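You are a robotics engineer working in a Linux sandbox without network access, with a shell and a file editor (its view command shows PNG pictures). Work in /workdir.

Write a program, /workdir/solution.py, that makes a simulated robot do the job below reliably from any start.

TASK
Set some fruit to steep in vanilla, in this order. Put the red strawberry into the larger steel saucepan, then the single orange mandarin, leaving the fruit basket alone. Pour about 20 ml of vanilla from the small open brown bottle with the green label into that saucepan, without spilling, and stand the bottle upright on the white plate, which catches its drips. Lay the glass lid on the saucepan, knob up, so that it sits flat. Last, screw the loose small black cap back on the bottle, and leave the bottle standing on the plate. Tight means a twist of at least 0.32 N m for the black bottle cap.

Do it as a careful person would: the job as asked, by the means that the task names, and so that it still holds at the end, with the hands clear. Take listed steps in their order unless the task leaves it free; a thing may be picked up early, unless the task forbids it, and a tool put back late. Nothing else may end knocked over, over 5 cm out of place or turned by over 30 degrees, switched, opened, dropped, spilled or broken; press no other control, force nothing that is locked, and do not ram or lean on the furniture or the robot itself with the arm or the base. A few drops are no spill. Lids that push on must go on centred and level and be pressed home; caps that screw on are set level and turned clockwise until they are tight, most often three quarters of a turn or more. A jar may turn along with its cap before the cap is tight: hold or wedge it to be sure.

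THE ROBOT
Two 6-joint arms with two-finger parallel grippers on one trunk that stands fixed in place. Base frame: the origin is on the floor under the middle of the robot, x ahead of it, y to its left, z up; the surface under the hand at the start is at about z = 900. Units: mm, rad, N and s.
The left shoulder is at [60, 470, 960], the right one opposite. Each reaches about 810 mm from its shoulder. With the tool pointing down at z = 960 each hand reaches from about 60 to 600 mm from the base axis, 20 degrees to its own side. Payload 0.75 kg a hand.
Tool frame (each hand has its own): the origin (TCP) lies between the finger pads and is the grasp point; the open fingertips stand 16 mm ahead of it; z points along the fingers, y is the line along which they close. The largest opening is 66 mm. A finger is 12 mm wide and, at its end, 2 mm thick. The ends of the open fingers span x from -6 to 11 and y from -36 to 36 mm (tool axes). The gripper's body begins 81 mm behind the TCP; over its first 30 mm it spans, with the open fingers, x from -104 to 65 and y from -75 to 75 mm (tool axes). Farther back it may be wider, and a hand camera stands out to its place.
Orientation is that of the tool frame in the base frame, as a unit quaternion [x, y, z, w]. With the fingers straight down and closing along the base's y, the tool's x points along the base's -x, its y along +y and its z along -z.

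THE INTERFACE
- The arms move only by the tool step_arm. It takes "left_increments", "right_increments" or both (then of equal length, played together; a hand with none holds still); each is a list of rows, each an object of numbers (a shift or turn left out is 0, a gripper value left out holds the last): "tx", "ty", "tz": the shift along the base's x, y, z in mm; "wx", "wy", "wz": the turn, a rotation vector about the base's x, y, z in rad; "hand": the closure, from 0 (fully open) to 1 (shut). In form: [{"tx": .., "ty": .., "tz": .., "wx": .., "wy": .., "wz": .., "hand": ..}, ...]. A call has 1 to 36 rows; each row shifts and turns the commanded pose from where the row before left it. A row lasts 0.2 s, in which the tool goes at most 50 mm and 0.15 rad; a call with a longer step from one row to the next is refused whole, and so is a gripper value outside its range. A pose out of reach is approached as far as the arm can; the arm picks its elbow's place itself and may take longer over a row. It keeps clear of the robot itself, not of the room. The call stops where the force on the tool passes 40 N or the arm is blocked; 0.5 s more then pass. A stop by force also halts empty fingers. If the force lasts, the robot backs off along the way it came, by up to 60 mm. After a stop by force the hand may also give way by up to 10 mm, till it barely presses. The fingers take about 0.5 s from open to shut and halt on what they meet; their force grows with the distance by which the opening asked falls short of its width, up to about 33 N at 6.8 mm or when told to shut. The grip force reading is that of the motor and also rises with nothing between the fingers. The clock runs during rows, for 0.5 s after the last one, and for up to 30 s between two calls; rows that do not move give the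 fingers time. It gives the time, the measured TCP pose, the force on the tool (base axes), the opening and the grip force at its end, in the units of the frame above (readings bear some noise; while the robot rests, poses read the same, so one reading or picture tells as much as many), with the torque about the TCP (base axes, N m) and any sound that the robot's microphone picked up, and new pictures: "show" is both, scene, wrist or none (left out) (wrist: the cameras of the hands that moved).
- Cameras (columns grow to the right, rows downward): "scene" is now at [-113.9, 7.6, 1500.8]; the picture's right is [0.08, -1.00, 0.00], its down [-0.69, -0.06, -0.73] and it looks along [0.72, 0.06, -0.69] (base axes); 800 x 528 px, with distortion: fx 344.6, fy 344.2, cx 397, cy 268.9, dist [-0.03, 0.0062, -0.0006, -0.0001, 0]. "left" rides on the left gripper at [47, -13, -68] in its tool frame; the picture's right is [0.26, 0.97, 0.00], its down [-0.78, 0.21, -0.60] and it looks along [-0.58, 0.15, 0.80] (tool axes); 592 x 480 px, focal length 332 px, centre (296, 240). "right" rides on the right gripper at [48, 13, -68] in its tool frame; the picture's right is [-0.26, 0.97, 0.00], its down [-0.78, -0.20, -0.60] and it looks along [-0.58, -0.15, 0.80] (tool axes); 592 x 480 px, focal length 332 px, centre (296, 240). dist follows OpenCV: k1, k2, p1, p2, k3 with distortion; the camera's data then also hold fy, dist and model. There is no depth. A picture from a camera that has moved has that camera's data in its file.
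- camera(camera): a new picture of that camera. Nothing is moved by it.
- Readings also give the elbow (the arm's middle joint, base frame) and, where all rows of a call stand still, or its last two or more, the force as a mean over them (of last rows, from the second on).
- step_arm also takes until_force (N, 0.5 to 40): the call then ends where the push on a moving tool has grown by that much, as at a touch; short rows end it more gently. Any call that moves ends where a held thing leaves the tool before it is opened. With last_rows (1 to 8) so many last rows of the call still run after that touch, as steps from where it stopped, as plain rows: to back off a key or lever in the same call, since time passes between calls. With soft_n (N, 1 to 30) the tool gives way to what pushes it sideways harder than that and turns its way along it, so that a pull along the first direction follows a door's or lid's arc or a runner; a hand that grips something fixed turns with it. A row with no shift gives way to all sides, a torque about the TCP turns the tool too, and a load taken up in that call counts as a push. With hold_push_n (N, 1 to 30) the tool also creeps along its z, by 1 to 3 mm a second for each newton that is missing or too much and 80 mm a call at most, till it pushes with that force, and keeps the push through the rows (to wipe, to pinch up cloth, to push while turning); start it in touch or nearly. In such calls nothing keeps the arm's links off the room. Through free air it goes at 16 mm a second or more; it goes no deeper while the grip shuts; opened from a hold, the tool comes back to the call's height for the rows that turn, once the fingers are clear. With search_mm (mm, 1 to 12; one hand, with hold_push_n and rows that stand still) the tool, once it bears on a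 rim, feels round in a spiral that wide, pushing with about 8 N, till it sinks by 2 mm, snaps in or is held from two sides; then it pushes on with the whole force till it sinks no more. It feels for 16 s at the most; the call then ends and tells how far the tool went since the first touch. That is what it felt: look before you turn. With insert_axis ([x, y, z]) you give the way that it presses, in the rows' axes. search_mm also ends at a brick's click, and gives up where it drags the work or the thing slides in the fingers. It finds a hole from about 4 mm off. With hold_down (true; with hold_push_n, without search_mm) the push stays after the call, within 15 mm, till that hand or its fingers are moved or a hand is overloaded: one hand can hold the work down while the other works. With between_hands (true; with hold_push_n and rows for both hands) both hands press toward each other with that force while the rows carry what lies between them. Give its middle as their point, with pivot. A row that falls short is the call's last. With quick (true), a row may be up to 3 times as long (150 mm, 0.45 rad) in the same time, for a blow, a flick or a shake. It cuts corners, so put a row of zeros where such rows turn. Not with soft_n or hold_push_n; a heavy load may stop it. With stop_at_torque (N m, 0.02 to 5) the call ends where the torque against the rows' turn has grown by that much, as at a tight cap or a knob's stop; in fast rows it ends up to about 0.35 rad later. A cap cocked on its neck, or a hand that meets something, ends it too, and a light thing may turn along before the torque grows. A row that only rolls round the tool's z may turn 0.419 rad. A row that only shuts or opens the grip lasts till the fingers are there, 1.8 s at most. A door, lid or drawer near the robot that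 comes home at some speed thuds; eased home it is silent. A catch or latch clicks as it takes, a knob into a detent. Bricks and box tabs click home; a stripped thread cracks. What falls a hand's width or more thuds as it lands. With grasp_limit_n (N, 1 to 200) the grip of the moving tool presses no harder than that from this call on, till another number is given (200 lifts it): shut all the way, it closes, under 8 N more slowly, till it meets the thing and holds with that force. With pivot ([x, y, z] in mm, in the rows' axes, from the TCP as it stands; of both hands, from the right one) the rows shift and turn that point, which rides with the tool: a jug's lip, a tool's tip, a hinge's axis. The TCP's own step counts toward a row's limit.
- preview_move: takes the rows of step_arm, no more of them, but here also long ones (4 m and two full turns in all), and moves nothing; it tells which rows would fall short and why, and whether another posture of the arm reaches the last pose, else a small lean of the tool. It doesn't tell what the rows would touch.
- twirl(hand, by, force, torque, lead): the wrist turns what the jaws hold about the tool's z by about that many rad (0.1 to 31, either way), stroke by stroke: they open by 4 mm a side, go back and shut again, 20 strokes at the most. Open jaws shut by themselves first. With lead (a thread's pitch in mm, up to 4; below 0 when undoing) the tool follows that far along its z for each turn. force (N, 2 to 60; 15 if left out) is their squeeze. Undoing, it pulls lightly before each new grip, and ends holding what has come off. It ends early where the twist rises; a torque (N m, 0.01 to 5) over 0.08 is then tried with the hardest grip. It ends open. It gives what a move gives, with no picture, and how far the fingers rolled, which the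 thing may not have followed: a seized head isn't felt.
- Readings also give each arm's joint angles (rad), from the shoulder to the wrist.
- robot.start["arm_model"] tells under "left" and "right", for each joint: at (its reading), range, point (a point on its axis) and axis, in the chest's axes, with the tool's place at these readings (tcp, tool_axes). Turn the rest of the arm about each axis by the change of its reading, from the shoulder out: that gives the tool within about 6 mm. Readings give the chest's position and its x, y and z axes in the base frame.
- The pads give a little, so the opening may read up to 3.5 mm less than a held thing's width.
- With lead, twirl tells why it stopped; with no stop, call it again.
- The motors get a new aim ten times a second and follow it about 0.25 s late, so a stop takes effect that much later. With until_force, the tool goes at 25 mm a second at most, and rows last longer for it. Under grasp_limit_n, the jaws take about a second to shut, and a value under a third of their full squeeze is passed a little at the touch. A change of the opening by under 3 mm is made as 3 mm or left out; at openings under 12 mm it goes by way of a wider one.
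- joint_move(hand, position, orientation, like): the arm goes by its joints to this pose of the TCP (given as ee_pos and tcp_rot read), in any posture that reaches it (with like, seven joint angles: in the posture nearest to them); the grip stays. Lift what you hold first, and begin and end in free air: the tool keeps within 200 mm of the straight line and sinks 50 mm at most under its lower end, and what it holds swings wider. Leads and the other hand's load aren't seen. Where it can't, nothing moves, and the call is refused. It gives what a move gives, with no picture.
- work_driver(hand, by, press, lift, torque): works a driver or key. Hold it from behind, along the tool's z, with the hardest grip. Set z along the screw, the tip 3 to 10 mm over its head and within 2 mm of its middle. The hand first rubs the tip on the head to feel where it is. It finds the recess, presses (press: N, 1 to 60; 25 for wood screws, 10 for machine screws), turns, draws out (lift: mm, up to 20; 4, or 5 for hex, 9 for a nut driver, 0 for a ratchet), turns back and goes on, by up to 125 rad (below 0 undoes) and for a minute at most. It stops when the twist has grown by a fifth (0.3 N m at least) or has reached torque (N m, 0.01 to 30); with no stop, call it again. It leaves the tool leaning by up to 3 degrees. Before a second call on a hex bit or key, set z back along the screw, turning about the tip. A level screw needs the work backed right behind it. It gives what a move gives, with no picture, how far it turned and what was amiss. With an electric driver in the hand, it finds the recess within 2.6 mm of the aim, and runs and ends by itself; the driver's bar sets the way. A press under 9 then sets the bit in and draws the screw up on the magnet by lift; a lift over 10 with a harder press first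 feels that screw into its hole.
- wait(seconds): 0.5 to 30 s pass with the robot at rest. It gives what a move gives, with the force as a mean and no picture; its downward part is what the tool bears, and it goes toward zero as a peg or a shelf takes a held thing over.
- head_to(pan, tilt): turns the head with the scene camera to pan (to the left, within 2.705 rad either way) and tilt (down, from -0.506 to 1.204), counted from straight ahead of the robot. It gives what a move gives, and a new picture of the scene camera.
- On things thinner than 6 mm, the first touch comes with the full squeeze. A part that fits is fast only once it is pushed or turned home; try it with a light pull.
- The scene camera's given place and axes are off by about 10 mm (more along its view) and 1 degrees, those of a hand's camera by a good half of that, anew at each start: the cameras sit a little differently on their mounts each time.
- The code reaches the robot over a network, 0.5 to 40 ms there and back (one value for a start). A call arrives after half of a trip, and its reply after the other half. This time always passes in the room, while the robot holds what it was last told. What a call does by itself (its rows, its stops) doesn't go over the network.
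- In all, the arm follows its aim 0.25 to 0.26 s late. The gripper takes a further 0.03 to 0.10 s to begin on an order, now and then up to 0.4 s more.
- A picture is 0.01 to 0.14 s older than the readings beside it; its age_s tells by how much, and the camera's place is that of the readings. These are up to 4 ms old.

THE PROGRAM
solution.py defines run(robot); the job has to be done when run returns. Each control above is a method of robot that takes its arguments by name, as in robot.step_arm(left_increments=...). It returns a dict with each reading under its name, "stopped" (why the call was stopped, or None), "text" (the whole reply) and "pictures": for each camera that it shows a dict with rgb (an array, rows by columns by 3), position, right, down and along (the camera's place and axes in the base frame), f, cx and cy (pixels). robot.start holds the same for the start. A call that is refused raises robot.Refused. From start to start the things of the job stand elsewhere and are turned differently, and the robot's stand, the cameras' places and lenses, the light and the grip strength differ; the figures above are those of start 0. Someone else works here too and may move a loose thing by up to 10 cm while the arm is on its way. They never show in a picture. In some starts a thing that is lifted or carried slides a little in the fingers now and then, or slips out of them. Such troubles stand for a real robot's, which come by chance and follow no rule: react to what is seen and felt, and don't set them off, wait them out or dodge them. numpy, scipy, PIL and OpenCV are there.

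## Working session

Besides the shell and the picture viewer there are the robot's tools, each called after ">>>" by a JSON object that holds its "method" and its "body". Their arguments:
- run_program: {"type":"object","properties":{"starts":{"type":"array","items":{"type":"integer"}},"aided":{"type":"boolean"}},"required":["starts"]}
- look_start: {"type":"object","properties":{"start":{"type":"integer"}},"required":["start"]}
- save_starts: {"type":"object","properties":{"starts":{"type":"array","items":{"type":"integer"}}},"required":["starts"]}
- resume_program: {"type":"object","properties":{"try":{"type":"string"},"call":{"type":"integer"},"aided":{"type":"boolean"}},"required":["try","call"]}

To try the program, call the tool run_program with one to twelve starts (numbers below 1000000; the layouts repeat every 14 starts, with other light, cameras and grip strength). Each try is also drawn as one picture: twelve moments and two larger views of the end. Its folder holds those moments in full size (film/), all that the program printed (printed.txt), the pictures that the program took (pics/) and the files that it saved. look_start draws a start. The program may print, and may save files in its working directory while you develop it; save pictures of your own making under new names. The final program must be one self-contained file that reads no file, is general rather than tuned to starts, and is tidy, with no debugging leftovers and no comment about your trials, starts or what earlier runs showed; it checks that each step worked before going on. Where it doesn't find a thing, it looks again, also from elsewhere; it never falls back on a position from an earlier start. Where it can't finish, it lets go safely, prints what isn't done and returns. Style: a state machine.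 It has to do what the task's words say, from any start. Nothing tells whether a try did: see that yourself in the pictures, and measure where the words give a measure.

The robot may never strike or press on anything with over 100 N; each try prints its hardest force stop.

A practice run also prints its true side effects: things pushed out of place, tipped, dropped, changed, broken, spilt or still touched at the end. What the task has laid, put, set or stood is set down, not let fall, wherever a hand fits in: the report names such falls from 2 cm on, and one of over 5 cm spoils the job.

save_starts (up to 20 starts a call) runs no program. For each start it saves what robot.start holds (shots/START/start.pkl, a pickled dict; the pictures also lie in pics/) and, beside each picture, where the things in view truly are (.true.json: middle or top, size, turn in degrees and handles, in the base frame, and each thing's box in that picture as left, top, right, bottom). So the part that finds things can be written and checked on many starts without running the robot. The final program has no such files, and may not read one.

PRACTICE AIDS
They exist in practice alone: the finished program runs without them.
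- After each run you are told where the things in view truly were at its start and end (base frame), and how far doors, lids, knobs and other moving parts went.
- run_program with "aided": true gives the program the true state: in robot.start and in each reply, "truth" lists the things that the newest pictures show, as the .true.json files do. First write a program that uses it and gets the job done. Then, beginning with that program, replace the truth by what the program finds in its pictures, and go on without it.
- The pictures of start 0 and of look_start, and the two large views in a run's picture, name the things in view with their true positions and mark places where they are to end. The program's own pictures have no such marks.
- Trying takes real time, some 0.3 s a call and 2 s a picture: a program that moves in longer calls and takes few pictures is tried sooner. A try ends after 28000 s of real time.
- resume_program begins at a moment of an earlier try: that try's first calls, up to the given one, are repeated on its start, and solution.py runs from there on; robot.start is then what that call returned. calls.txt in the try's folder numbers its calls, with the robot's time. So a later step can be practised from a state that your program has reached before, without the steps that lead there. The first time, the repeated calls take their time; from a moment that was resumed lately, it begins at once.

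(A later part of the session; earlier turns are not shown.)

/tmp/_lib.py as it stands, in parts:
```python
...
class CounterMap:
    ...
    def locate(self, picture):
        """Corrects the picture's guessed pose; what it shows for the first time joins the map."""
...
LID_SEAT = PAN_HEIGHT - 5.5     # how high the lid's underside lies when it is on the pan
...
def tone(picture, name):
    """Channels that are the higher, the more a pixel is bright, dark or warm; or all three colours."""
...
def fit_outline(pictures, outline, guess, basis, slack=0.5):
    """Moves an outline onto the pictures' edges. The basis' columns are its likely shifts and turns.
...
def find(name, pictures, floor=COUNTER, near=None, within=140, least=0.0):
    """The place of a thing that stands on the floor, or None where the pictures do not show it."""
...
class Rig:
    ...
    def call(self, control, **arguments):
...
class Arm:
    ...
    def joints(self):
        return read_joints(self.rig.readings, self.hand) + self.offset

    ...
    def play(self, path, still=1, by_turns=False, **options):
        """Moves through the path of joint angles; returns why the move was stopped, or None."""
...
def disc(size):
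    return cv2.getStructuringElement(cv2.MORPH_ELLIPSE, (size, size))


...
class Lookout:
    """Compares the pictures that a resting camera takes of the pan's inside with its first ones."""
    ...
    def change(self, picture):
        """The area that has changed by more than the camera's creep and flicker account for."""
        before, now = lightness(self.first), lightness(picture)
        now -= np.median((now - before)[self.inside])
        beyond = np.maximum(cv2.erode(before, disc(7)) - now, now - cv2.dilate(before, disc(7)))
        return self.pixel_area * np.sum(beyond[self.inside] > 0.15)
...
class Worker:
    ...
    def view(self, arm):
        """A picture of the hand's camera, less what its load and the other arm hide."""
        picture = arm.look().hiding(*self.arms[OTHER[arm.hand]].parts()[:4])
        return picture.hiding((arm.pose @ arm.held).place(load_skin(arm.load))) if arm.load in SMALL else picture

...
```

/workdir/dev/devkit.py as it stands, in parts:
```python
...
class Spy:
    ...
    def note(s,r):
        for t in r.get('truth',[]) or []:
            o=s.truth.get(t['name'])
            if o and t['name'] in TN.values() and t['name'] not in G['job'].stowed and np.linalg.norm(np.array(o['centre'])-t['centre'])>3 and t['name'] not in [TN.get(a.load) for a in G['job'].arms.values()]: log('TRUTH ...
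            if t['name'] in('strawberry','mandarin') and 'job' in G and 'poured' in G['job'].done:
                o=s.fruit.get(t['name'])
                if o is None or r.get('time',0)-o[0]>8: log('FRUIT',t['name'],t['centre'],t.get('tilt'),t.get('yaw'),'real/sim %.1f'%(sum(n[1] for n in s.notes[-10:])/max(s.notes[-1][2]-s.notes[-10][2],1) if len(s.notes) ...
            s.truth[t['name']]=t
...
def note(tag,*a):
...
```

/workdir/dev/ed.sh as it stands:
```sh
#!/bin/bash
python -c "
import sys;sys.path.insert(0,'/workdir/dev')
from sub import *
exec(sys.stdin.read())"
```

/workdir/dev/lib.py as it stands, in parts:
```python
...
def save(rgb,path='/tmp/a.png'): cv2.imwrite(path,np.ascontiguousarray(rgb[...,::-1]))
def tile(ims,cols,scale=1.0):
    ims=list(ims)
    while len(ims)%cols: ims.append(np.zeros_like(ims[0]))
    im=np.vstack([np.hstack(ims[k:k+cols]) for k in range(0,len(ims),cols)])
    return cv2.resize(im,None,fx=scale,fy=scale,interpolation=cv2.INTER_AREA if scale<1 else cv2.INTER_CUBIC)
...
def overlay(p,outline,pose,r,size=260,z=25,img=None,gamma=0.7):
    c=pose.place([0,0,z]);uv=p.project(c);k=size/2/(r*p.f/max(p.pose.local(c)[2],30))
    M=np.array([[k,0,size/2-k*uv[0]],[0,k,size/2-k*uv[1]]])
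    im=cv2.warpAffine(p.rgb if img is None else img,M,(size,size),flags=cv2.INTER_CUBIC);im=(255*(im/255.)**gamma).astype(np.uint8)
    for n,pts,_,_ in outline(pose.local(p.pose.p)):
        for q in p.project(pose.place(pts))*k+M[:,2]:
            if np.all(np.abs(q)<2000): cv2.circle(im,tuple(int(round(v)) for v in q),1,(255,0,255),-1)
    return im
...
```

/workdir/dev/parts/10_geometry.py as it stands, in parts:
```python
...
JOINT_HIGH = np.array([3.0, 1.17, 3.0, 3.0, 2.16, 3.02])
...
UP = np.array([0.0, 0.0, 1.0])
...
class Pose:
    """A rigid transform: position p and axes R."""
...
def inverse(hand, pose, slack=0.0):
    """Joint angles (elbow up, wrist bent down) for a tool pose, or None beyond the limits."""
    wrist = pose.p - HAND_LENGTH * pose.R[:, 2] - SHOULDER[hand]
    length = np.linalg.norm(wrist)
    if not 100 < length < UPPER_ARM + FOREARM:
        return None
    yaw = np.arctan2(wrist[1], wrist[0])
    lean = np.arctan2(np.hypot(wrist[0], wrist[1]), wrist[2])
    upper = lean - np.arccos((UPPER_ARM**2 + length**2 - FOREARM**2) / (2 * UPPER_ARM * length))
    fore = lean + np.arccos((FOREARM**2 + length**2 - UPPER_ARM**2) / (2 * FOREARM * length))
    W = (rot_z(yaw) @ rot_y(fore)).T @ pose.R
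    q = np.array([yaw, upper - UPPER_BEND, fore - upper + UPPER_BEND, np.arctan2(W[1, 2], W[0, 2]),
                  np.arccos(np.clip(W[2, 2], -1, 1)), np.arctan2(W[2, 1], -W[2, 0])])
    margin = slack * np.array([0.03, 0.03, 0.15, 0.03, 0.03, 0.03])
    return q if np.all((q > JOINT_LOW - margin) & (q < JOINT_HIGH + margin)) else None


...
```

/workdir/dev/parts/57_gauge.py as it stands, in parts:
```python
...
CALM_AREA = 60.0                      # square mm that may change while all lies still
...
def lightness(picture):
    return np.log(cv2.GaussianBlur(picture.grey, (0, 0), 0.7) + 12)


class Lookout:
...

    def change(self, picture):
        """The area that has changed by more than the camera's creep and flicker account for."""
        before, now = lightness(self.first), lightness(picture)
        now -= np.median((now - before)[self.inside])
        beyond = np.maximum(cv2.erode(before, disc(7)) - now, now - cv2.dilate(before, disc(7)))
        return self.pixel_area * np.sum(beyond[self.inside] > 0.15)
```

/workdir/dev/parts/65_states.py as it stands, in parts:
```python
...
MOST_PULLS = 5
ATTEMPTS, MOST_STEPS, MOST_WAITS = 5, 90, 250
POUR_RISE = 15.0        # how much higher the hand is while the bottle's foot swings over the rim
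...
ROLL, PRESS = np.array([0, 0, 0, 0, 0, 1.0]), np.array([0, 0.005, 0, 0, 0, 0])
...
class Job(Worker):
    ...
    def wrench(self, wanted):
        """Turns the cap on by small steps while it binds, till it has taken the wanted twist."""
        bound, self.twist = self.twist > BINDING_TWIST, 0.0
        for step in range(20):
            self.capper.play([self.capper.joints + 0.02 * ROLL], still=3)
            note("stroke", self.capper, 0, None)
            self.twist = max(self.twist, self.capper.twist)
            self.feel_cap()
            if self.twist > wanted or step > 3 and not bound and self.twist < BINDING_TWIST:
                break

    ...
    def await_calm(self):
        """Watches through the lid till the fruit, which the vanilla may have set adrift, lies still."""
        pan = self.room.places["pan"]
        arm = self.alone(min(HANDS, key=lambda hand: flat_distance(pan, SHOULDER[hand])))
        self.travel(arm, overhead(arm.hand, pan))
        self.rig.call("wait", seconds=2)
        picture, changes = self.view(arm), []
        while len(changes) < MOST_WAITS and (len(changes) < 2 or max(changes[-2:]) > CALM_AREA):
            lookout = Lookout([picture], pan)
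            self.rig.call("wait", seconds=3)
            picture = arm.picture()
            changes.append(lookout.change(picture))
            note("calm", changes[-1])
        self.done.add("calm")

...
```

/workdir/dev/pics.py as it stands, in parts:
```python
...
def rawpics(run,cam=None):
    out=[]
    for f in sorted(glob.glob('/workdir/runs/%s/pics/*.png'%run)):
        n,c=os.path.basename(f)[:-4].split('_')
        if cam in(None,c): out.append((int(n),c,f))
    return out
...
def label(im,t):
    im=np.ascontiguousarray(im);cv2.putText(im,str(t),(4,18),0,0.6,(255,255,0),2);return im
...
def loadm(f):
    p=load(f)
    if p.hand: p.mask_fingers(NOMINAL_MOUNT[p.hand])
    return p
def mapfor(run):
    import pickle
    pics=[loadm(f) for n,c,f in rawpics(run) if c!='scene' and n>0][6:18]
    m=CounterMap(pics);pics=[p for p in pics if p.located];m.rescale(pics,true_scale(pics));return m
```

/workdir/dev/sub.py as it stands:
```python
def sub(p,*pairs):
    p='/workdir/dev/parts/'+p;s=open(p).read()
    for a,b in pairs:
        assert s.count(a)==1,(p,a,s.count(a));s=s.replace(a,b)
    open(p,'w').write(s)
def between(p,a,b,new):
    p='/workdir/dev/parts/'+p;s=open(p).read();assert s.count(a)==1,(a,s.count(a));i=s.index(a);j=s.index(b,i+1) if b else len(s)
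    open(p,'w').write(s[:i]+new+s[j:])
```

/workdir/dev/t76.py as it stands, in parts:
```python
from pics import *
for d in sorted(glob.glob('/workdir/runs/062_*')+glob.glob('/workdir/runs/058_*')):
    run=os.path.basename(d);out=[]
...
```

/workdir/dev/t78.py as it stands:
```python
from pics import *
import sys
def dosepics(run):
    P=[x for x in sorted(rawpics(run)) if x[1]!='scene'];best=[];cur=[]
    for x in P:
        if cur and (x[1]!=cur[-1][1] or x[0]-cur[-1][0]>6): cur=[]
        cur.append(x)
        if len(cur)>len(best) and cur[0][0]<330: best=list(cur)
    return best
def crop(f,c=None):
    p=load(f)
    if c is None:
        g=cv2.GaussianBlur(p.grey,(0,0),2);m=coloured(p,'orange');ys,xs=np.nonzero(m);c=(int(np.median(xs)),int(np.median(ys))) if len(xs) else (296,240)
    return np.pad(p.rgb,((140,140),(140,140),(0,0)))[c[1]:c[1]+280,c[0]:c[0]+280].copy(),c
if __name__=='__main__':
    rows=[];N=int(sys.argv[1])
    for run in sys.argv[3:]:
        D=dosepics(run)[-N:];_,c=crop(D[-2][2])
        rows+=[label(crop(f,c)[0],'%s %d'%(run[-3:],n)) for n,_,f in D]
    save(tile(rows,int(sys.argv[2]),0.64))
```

View /tmp/a.png

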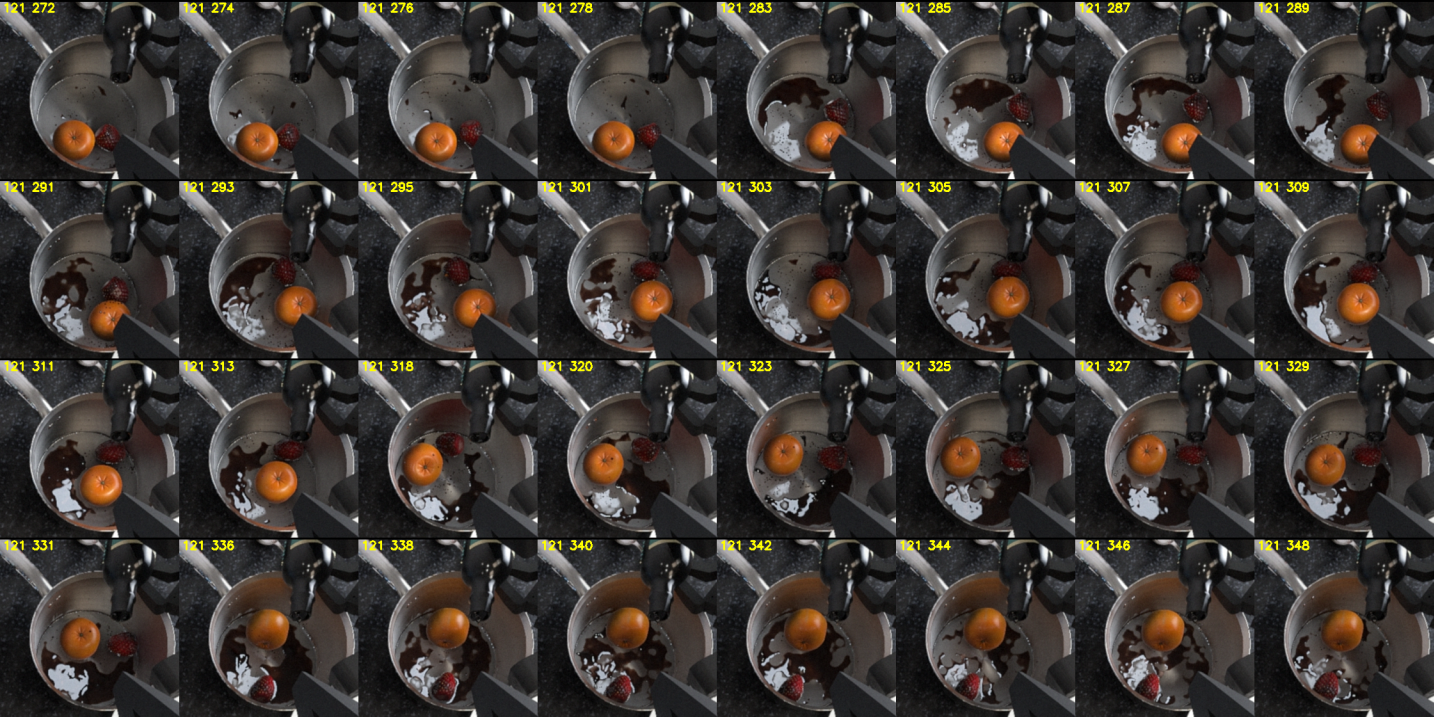

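```bash
cd /workdir/dev; cat > t79.py <<'E'
from t78 import *
rows=[]
for d in sorted(glob.glob('/workdir/runs/%s_*'%sys.argv[1])):
    run=os.path.basename(d);D=dosepics(run)[-7:];_,c=crop(D[-2][2])
    rows+=[label(crop(f,c)[0],'%s %d'%(run[-3:],n)) for n,_,f in D[0::3]]
    L=[x for x in sorted(rawpics(run)) if x[1]!='scene'][-1];rows.append(label(crop(L[2])[0],'end'))
save(tile(rows,8,0.64))
E
python t79.py 062; sed -n '/def plan_watch/,/^def /p' parts/55_plans.py
```

```text
def plan_watch(hand, pan, points, swept, blockers):
    """The pose from which the idle hand sees most of the points, clear of what the other one sweeps."""
    swept, own, best = cKDTree(swept), hand_skin(hand, MAX_OPENING), (0.0, None)
    for short in (70, 100, 130, 170, 220):
        for side in (0, -0.1, 0.1, -0.2, 0.2):
            pose = overhead(hand, pan, short, side)
            if strain(hand, pose) is None or swept.query(pose.place(own), distance_upper_bound=60)[0].min() < 55:
                continue
            camera = pose @ NOMINAL_MOUNT[hand]
            seen = camera.local(points)
            shown = (np.all(np.abs(seen[:, :2]) < seen[:, 2:] * [0.85, 0.68], 1)
                     & ((points[:, 2] > pan[2] + PAN_HEIGHT) | over_pan_wall(pan, camera.p, points))
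                     & unblocked(camera.p, points, np.vstack([blockers, pose.place(own[:2 * len(FINGER_SKIN)])])))
            merit = shown.mean() * np.cos(angle_between(camera.p - pan, UP))
            best = max(best, (merit, pose), key=lambda option: option[0])
    if best[1] is None:
        raise Trouble("there is no place from which to watch the pan")
    return best[1]


def with_thing(room, name, place):
```

View /tmp/a.png

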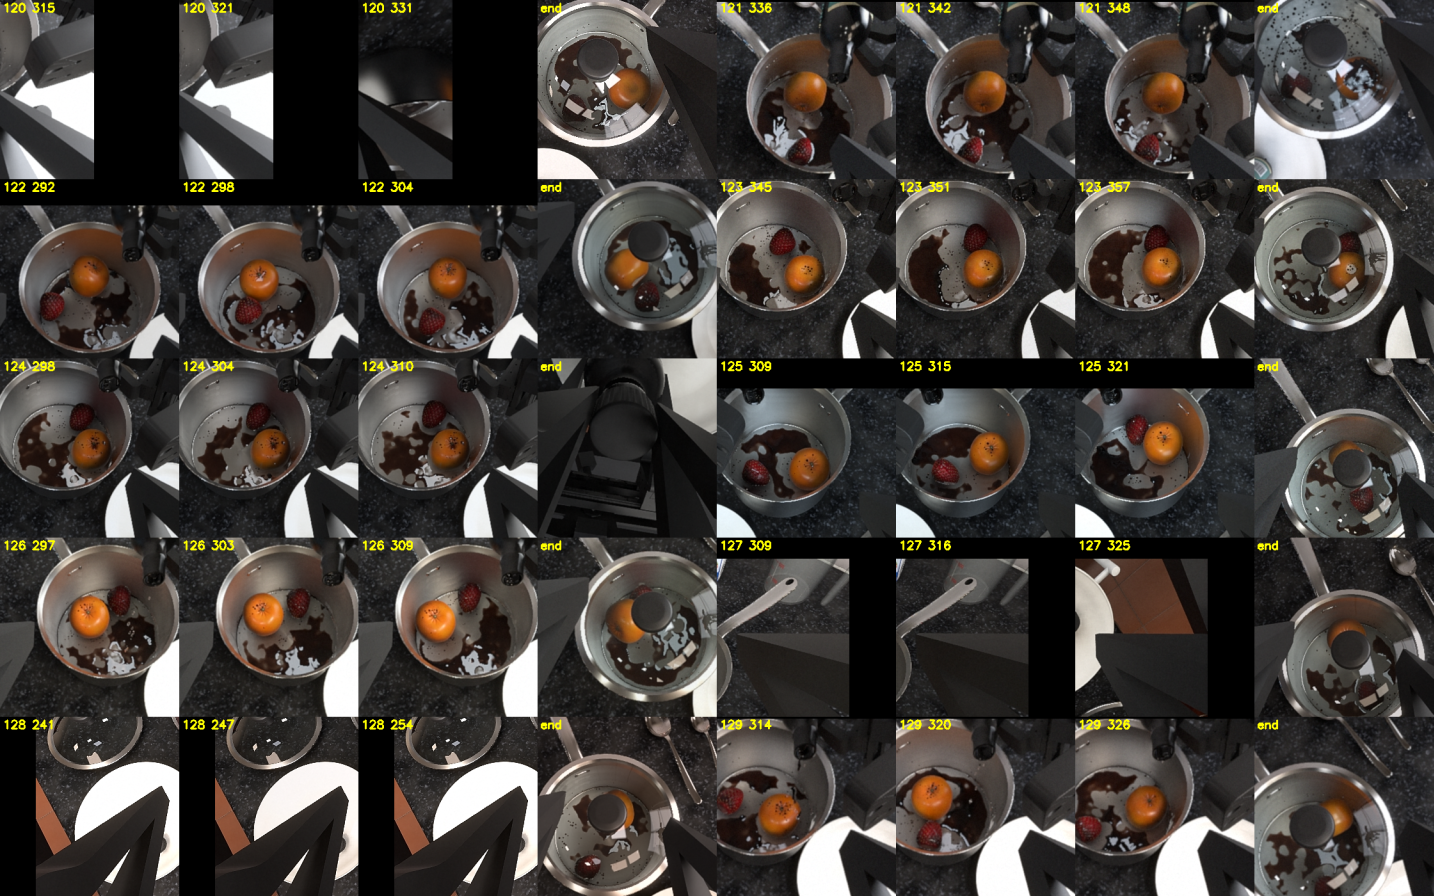

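```bash
cd /workdir/dev; cat > t80.py <<'E'
from pics import *
def calm_series(run):
    P=[x for x in sorted(rawpics(run)) if x[1]!='scene'];cur=[P[-1]]
    for x in P[-2::-1]:
        if x[1]!=cur[0][1] or cur[0][0]-x[0]>3: break
        cur.insert(0,x)
    return cur
def drift(a,b,inside,area):
    before,now=(cv2.GaussianBlur(tone(p,'warm')[0],(0,0),1.5) for p in (a,b))
    beyond=np.maximum(cv2.erode(before,disc(5))-now,now-cv2.dilate(before,disc(5)))
    return area*np.sum(beyond[inside]>0.25)
for d in sorted(glob.glob('/workdir/runs/050_*')+glob.glob('/workdir/runs/058_*')+glob.glob('/workdir/runs/062_*')):
    run=os.path.basename(d);S=calm_series(run)
    if len(S)<4: continue
    S=S if len(S)<26 else S[:12]+S[-13:]
    P=[loadm(f) for n,c,f in S];p=P[0]
    g=cv2.GaussianBlur(p.grey,(0,0),2);c=cv2.HoughCircles(g.astype(np.uint8),cv2.HOUGH_GRADIENT,1,300,param1=60,param2=20,minRadius=95,maxRadius=130)
    if c is None: continue
    x,y,r=c[0,0];yy,xx=np.indices(p.grey.shape);inside=(np.hypot(xx-x,yy-y)<r*0.85)&p.clear;area=(89/r)**2*1.6
    out=[]
    for a,b in zip(P,P[1:]):
        L=Lookout.__new__(Lookout);L.first,L.inside,L.pixel_area=a,inside,area
        out.append('%d/%d'%(L.change(b),drift(a,b,inside,area)))
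    print(run,len(calm_series(run)),' '.join(out))
E
python t80.py
```

```text
050_start102 4 4052/225 3/0 7/0
050_start104 72 21048/2326 627/473 1091/0 577/0 869/194 1272/789 849/425 556/9 963/379 1881/1222 2561/968 1225/389 272/0 460/0 423/80 384/218 287/0 316/0 583/79 1091/327 339/22 331/0 305/0 220/0
050_start106 4 14090/4443 2/0 1/0
050_start107 72 18523/4784 1233/815 2864/808 1891/242 494/0 1079/491 712/262 1035/565 2358/410 3128/478 1620/244 3699/1697 388/11 810/11 1394/518 1317/466 970/558 3471/1039 1957/923 1674/768 1253/338 3128/634 1648/0 1432/1
058_start111 27 19462/3132 2851/1020 3189/377 3296/620 2972/1017 2901/673 3133/615 5462/4809 5475/2296 4825/2285 4511/1201 5937/3815 4167/1455 6648/1838 3361/153 2656/81 1356/12 3736/353 3564/404 3170/94 4034/1182 435/0 2/0 1/0
058_start113 4 18680/3852 12/0 6/0
058_start114 4 20364/1099 2/0 1/0
058_start117 15 5098/897 4317/11 3293/51 6190/389 3717/1391 2542/150 2981/301 3860/509 6101/1440 3862/912 4476/1385 2372/5 0/0 0/0
058_start118 5 20382/2816 415/0 8/0 22/0
058_start119 29 4858/1227 3540/43 5362/1330 4060/409 5437/1726 4096/1047 4937/1094 3230/575 2593/0 1823/0 1446/487 4609/2570 5853/1188 3166/608 3943/1458 3984/1340 4491/1719 2922/345 1905/297 2281/125 6452/586 6492/1044 15/0 4/0
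062_start121 252 17161/3945 1045/0 720/0 540/0 418/0 809/0 616/3 755/0 699/0 546/0 751/0 2358/1628 446/0 738/0 236/0 489/0 375/0 609/0 245/0 477/0 410/0 681/0 307/0 584/0
062_start123 4 20468/1891 1/0 1/0
062_start125 4 21743/1282 2/0 3/0
062_start127 4 20300/1184 13/0 4/0
062_start129 16 7308/2016 7809/3047 5726/3005 7296/526 6184/426 6620/2079 4399/2219 7798/4402 4404/693 4618/1409 4971/1054 4598/204 5510/353 1/0 2/0
```

```bash
cd /workdir/dev; ./ed.sh <<'E'
sub('57_gauge.py',('''    def change(self, picture):
        """The area that has changed by more than the camera's creep and flicker account for."""
        before, now = lightness(self.first), lightness(picture)
        now -= np.median((now - before)[self.inside])
        beyond = np.maximum(cv2.erode(before, disc(7)) - now, now - cv2.dilate(before, disc(7)))
        return self.pixel_area * np.sum(beyond[self.inside] > 0.15)''','''    def changed(self, before, now, creep, flicker):
        """The area that has changed by more than the camera's creep and flicker account for."""
        beyond = np.maximum(cv2.erode(before, disc(creep)) - now, now - cv2.dilate(before, disc(creep)))
        return self.pixel_area * np.sum(beyond[self.inside] > flicker)

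    def all_still(self, picture):
        before, now = lightness(self.first), lightness(picture)
        return self.changed(before, now - np.median((now - before)[self.inside]), 7, 0.15) < CALM_AREA

    def fruit_still(self, picture):
        before, now = (cv2.GaussianBlur(tone(each, "warm")[0], (0, 0), 1.5) for each in (self.first, picture))
        return self.changed(before, now, 5, 0.25) < CALM_AREA / 2'''))
between('65_states.py','        picture, changes = self.view(arm), []','        self.done.add("calm")','''        picture, all_still, fruit_still = self.view(arm), 0, 0
        for _ in range(MOST_WAITS):
            lookout = Lookout([picture], pan)
            self.rig.call("wait", seconds=3)
            picture = arm.picture()
            all_still = all_still + 1 if lookout.all_still(picture) else 0
            fruit_still = fruit_still + 1 if lookout.fruit_still(picture) else 0
            note("calm", all_still, fruit_still)
            if all_still >= 2 or fruit_still >= 10:
                break
''')
sub('65_states.py',('5, 90, 250','5, 90, 150'),
('''        for step in range(20):
            self.capper.play([self.capper.joints + 0.02 * ROLL], still=3)''','''        for step in range(min(int((JOINT_HIGH[5] - self.capper.joints[5]) / 0.02) - 2, 20)):
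            self.capper.play([self.capper.joints + 0.02 * ROLL], still=3)'''))
sub('10_geometry.py',('[0.03, 0.03, 0.15, 0.03, 0.03, 0.03]','[0.03, 0.03, 0.15, 0.03, 0.03, 0.1]'))
E
sed -n '/    def wrench/,/    def leave_bottle/p' parts/65_states.py | head -30; sed -n '/def await_calm/,/done.add("calm")/p' parts/65_states.py; cat > t81.py <<'E'
from pics import *
run='062_start121';m=mapfor(run);F={n:f for n,c,f in rawpics(run)}
print([x for x in dir(m) if not x.startswith('_')])
pan=None;rows=[]
for n in (401,408,419,421,464,467):
    p=loadm(F[n]);r=m.locate(p);print(n,p.located,r)
    if n in(401,419,464): pan=find('pan',[p]);print('pan',pan);continue
    best=[]
    for dz in (15,30,45,60):
      for dx in (-15,0,15):
        for dy in (-15,0,15):
            g=Pose(pan+[dx,dy,LID_SEAT+dz]);best.append(fit_outline([p],lid_outline,g,np.diag([5,5,8,.12,.12,0])[:,:5]))
    lid,s,v=max(best,key=lambda b:b[1]);print('   lid',lid.p-pan-LID_SEAT*UP,'tilt',np.degrees(np.cross(UP,lid.R[:,2])),s,v)
    rows.append(overlay(p,lid_outline,lid,120,400))
save(tile(rows,3,1))
E
python t81.py
```

```text
    def wrench(self, wanted):
        """Turns the cap on by small steps while it binds, till it has taken the wanted twist."""
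        bound, self.twist = self.twist > BINDING_TWIST, 0.0
        for step in range(min(int((JOINT_HIGH[5] - self.capper.joints[5]) / 0.02) - 2, 20)):
            self.capper.play([self.capper.joints + 0.02 * ROLL], still=3)
            note("stroke", self.capper, 0, None)
            self.twist = max(self.twist, self.capper.twist)
            self.feel_cap()
            if self.twist > wanted or step > 3 and not bound and self.twist < BINDING_TWIST:
                break

    def tighten_cap(self):
        for _ in range(MOST_STROKES):
            self.feel_hold(self.holder("bottle"))
            self.retake_cap(1, TWISTING)
            before = self.twist
            if before <= BINDING_TWIST and not self.stroke(1):
                continue
            early = self.turned < LEAST_TURN
            self.wrench(COCKED_TWIST if early else FIRM_TWIST)
            if early and self.twist > COCKED_TWIST:
                break
            if self.twist > FIRM_TWIST or min(before, self.twist) > LEAST_TWIST:
                return self.done.add("tight")
        held = GRIPS["cap"].hold(0)
        for _ in range(min(int(self.turned / STROKE) + 1, 5)):
            self.retake_cap(-1, held)
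            self.stroke(-1)
        self.capper.load, self.capper.held, self.cap_seat = "cap", held, None
        self.done.discard("seated")
    def await_calm(self):
        """Watches through the lid till the fruit, which the vanilla may have set adrift, lies still."""
        pan = self.room.places["pan"]
        arm = self.alone(min(HANDS, key=lambda hand: flat_distance(pan, SHOULDER[hand])))
        self.travel(arm, overhead(arm.hand, pan))
        self.rig.call("wait", seconds=2)
        picture, all_still, fruit_still = self.view(arm), 0, 0
        for _ in range(MOST_WAITS):
            lookout = Lookout([picture], pan)
            self.rig.call("wait", seconds=3)
            picture = arm.picture()
            all_still = all_still + 1 if lookout.all_still(picture) else 0
            fruit_still = fruit_still + 1 if lookout.fruit_still(picture) else 0
            note("calm", all_still, fruit_still)
            if all_still >= 2 or fruit_still >= 10:
                break
        self.done.add("calm")
['adjust', 'locate', 'rescale', 'speckles']
401 True None
pan None
408 True NoneTraceback (most recent call last):
  File "/workdir/dev/t81.py", line 12, in <module>
    g=Pose(pan+[dx,dy,LID_SEAT+dz]);best.append(fit_outline([p],lid_outline,g,np.diag([5,5,8,.12,.12,0])[:,:5]))
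           ~~~^~~~~~~~~~~~~~~~~~~~
TypeError: unsupported operand type(s) for +: 'NoneType' and 'list'
```

View /tmp/a.png

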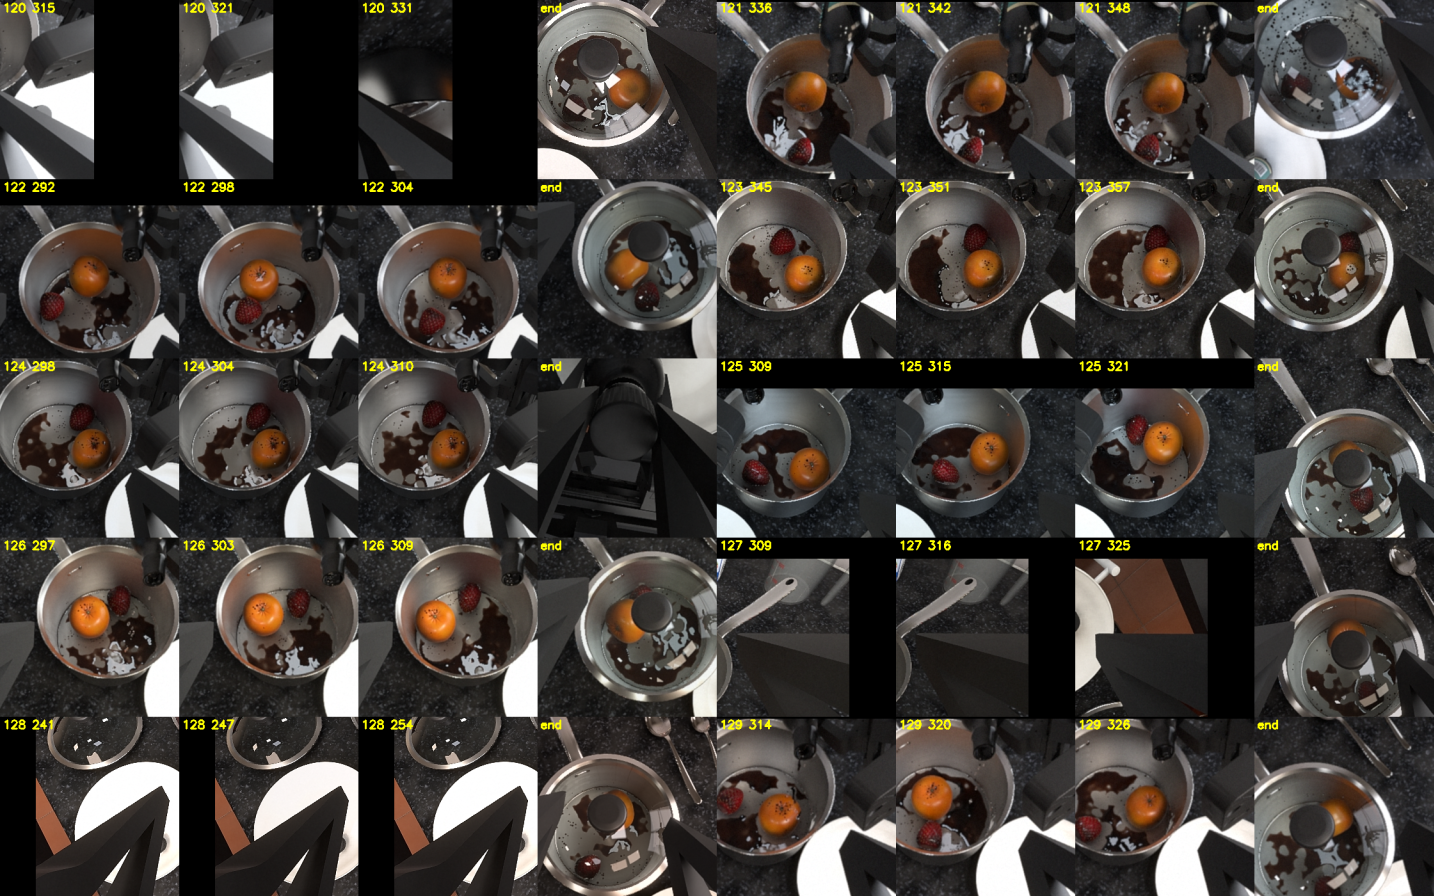

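```bash
cd /workdir/dev; ./ed.sh <<'E'
sub('65_states.py',('range(min(int((JOINT_HIGH[5] - self.capper.joints[5]) / 0.02) - 2, 20))','range(int(np.clip((JOINT_HIGH[5] - self.capper.joints[5]) / 0.02 - 2, 1, 20)))'))
E
sed -i "s/pan=find('pan',\[p\]);print('pan',pan);continue/pan,s,v=max((KINDS['pan'].fit([p],Pose([578.+a,-46+b,900]),sliding(6)) for a in(-10,0,10) for b in(-10,0,10)),key=lambda f:f[1]);pan=pan.p;print('pan',pan,s,v);continue/" t81.py; python t81.py
```

```text
['adjust', 'locate', 'rescale', 'speckles']
401 True None
pan [583.5  -49.65 900.  ] 0.422680412371134 0.8083333333333333
408 True None
   lid [-4.2   3.99  3.5 ] tilt [ 0.73  1.88 -0.  ] 0.391304347826087 0.7863247863247863
419 True None
pan [583.66 -49.32 900.  ] 0.46938775510204084 0.8166666666666667
421 True None
   lid [-13.34  -6.9   59.57] tilt [-7.33  1.35  0.  ] 0.4068627450980392 0.8717948717948718
464 True None
pan [583.54 -49.72 900.  ] 0.4056603773584906 0.8833333333333333
467 True None
   lid [-1.61 -0.86 29.13] tilt [-1.33 -0.43  0.  ] 0.5471698113207547 0.9137931034482759
```

View /tmp/a.png

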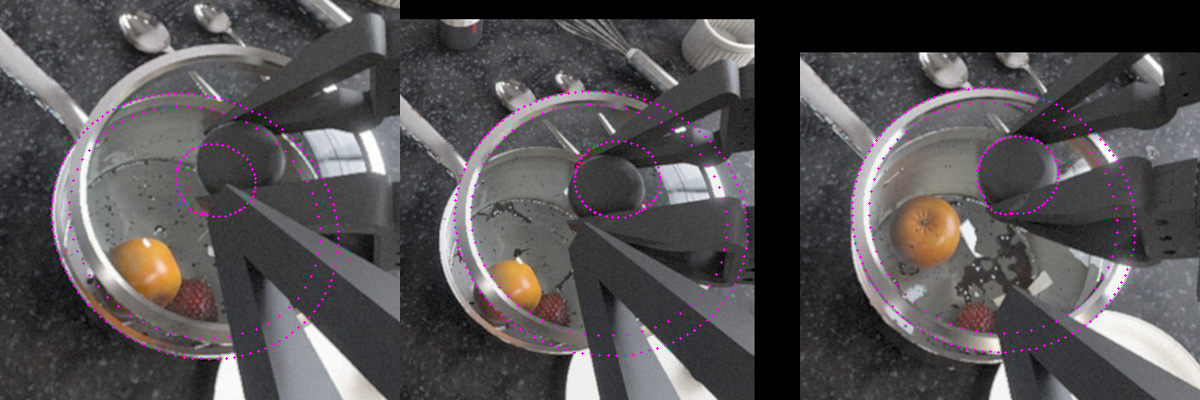

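```bash
cd /workdir/dev; cat > t82.py <<'E'
from pics import *
F={n:f for n,c,f in rawpics('062_start121')}
for a,b in ((801,803),(1104,1106),(467,474)):
    a,b=loadm(F[a]),loadm(F[b]);L=Lookout([a],np.array([578.,-46,900]));print(L.inside.sum(),L.all_still(b),L.fruit_still(b),L.all_still(a))
E
python t82.py; python final.py; cp ../solution.py final_v4.py; diff final_v3.py final_v4.py
```

```text
32357 False True True
32350 False True True
24390 False False True
unused: []
undefined: []
2616 lines; too long: []
146c146
<     margin = slack * np.array([0.03, 0.03, 0.15, 0.03, 0.03, 0.03])
---
>     margin = slack * np.array([0.03, 0.03, 0.15, 0.03, 0.03, 0.1])
1639c1639
<     def change(self, picture):
---
>     def changed(self, before, now, creep, flicker):
1640a1641,1644
>         beyond = np.maximum(cv2.erode(before, disc(creep)) - now, now - cv2.dilate(before, disc(creep)))
>         return self.pixel_area * np.sum(beyond[self.inside] > flicker)
> 
>     def all_still(self, picture):
1642,1644c1646,1650
<         now -= np.median((now - before)[self.inside])
<         beyond = np.maximum(cv2.erode(before, disc(7)) - now, now - cv2.dilate(before, disc(7)))
<         return self.pixel_area * np.sum(beyond[self.inside] > 0.15)
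---
>         return self.changed(before, now - np.median((now - before)[self.inside]), 7, 0.15) < CALM_AREA
> 
>     def fruit_still(self, picture):
>         before, now = (cv2.GaussianBlur(tone(each, "warm")[0], (0, 0), 1.5) for each in (self.first, picture))
>         return self.changed(before, now, 5, 0.25) < CALM_AREA / 2
1962c1968
< ATTEMPTS, MOST_STEPS, MOST_WAITS = 5, 90, 250
---
> ATTEMPTS, MOST_STEPS, MOST_WAITS = 5, 90, 150
2473c2479
<         for step in range(20):
---
>         for step in range(int(np.clip((JOINT_HIGH[5] - self.capper.joints[5]) / 0.02 - 2, 1, 20))):
2520,2521c2526,2527
<         picture, changes = self.view(arm), []
<         while len(changes) < MOST_WAITS and (len(changes) < 2 or max(changes[-2:]) > CALM_AREA):
---
>         picture, all_still, fruit_still = self.view(arm), 0, 0
>         for _ in range(MOST_WAITS):
2525c2531,2534
<             changes.append(lookout.change(picture))
---
>             all_still = all_still + 1 if lookout.all_still(picture) else 0
>             fruit_still = fruit_still + 1 if lookout.fruit_still(picture) else 0
>             if all_still >= 2 or fruit_still >= 10:
>                 break
```

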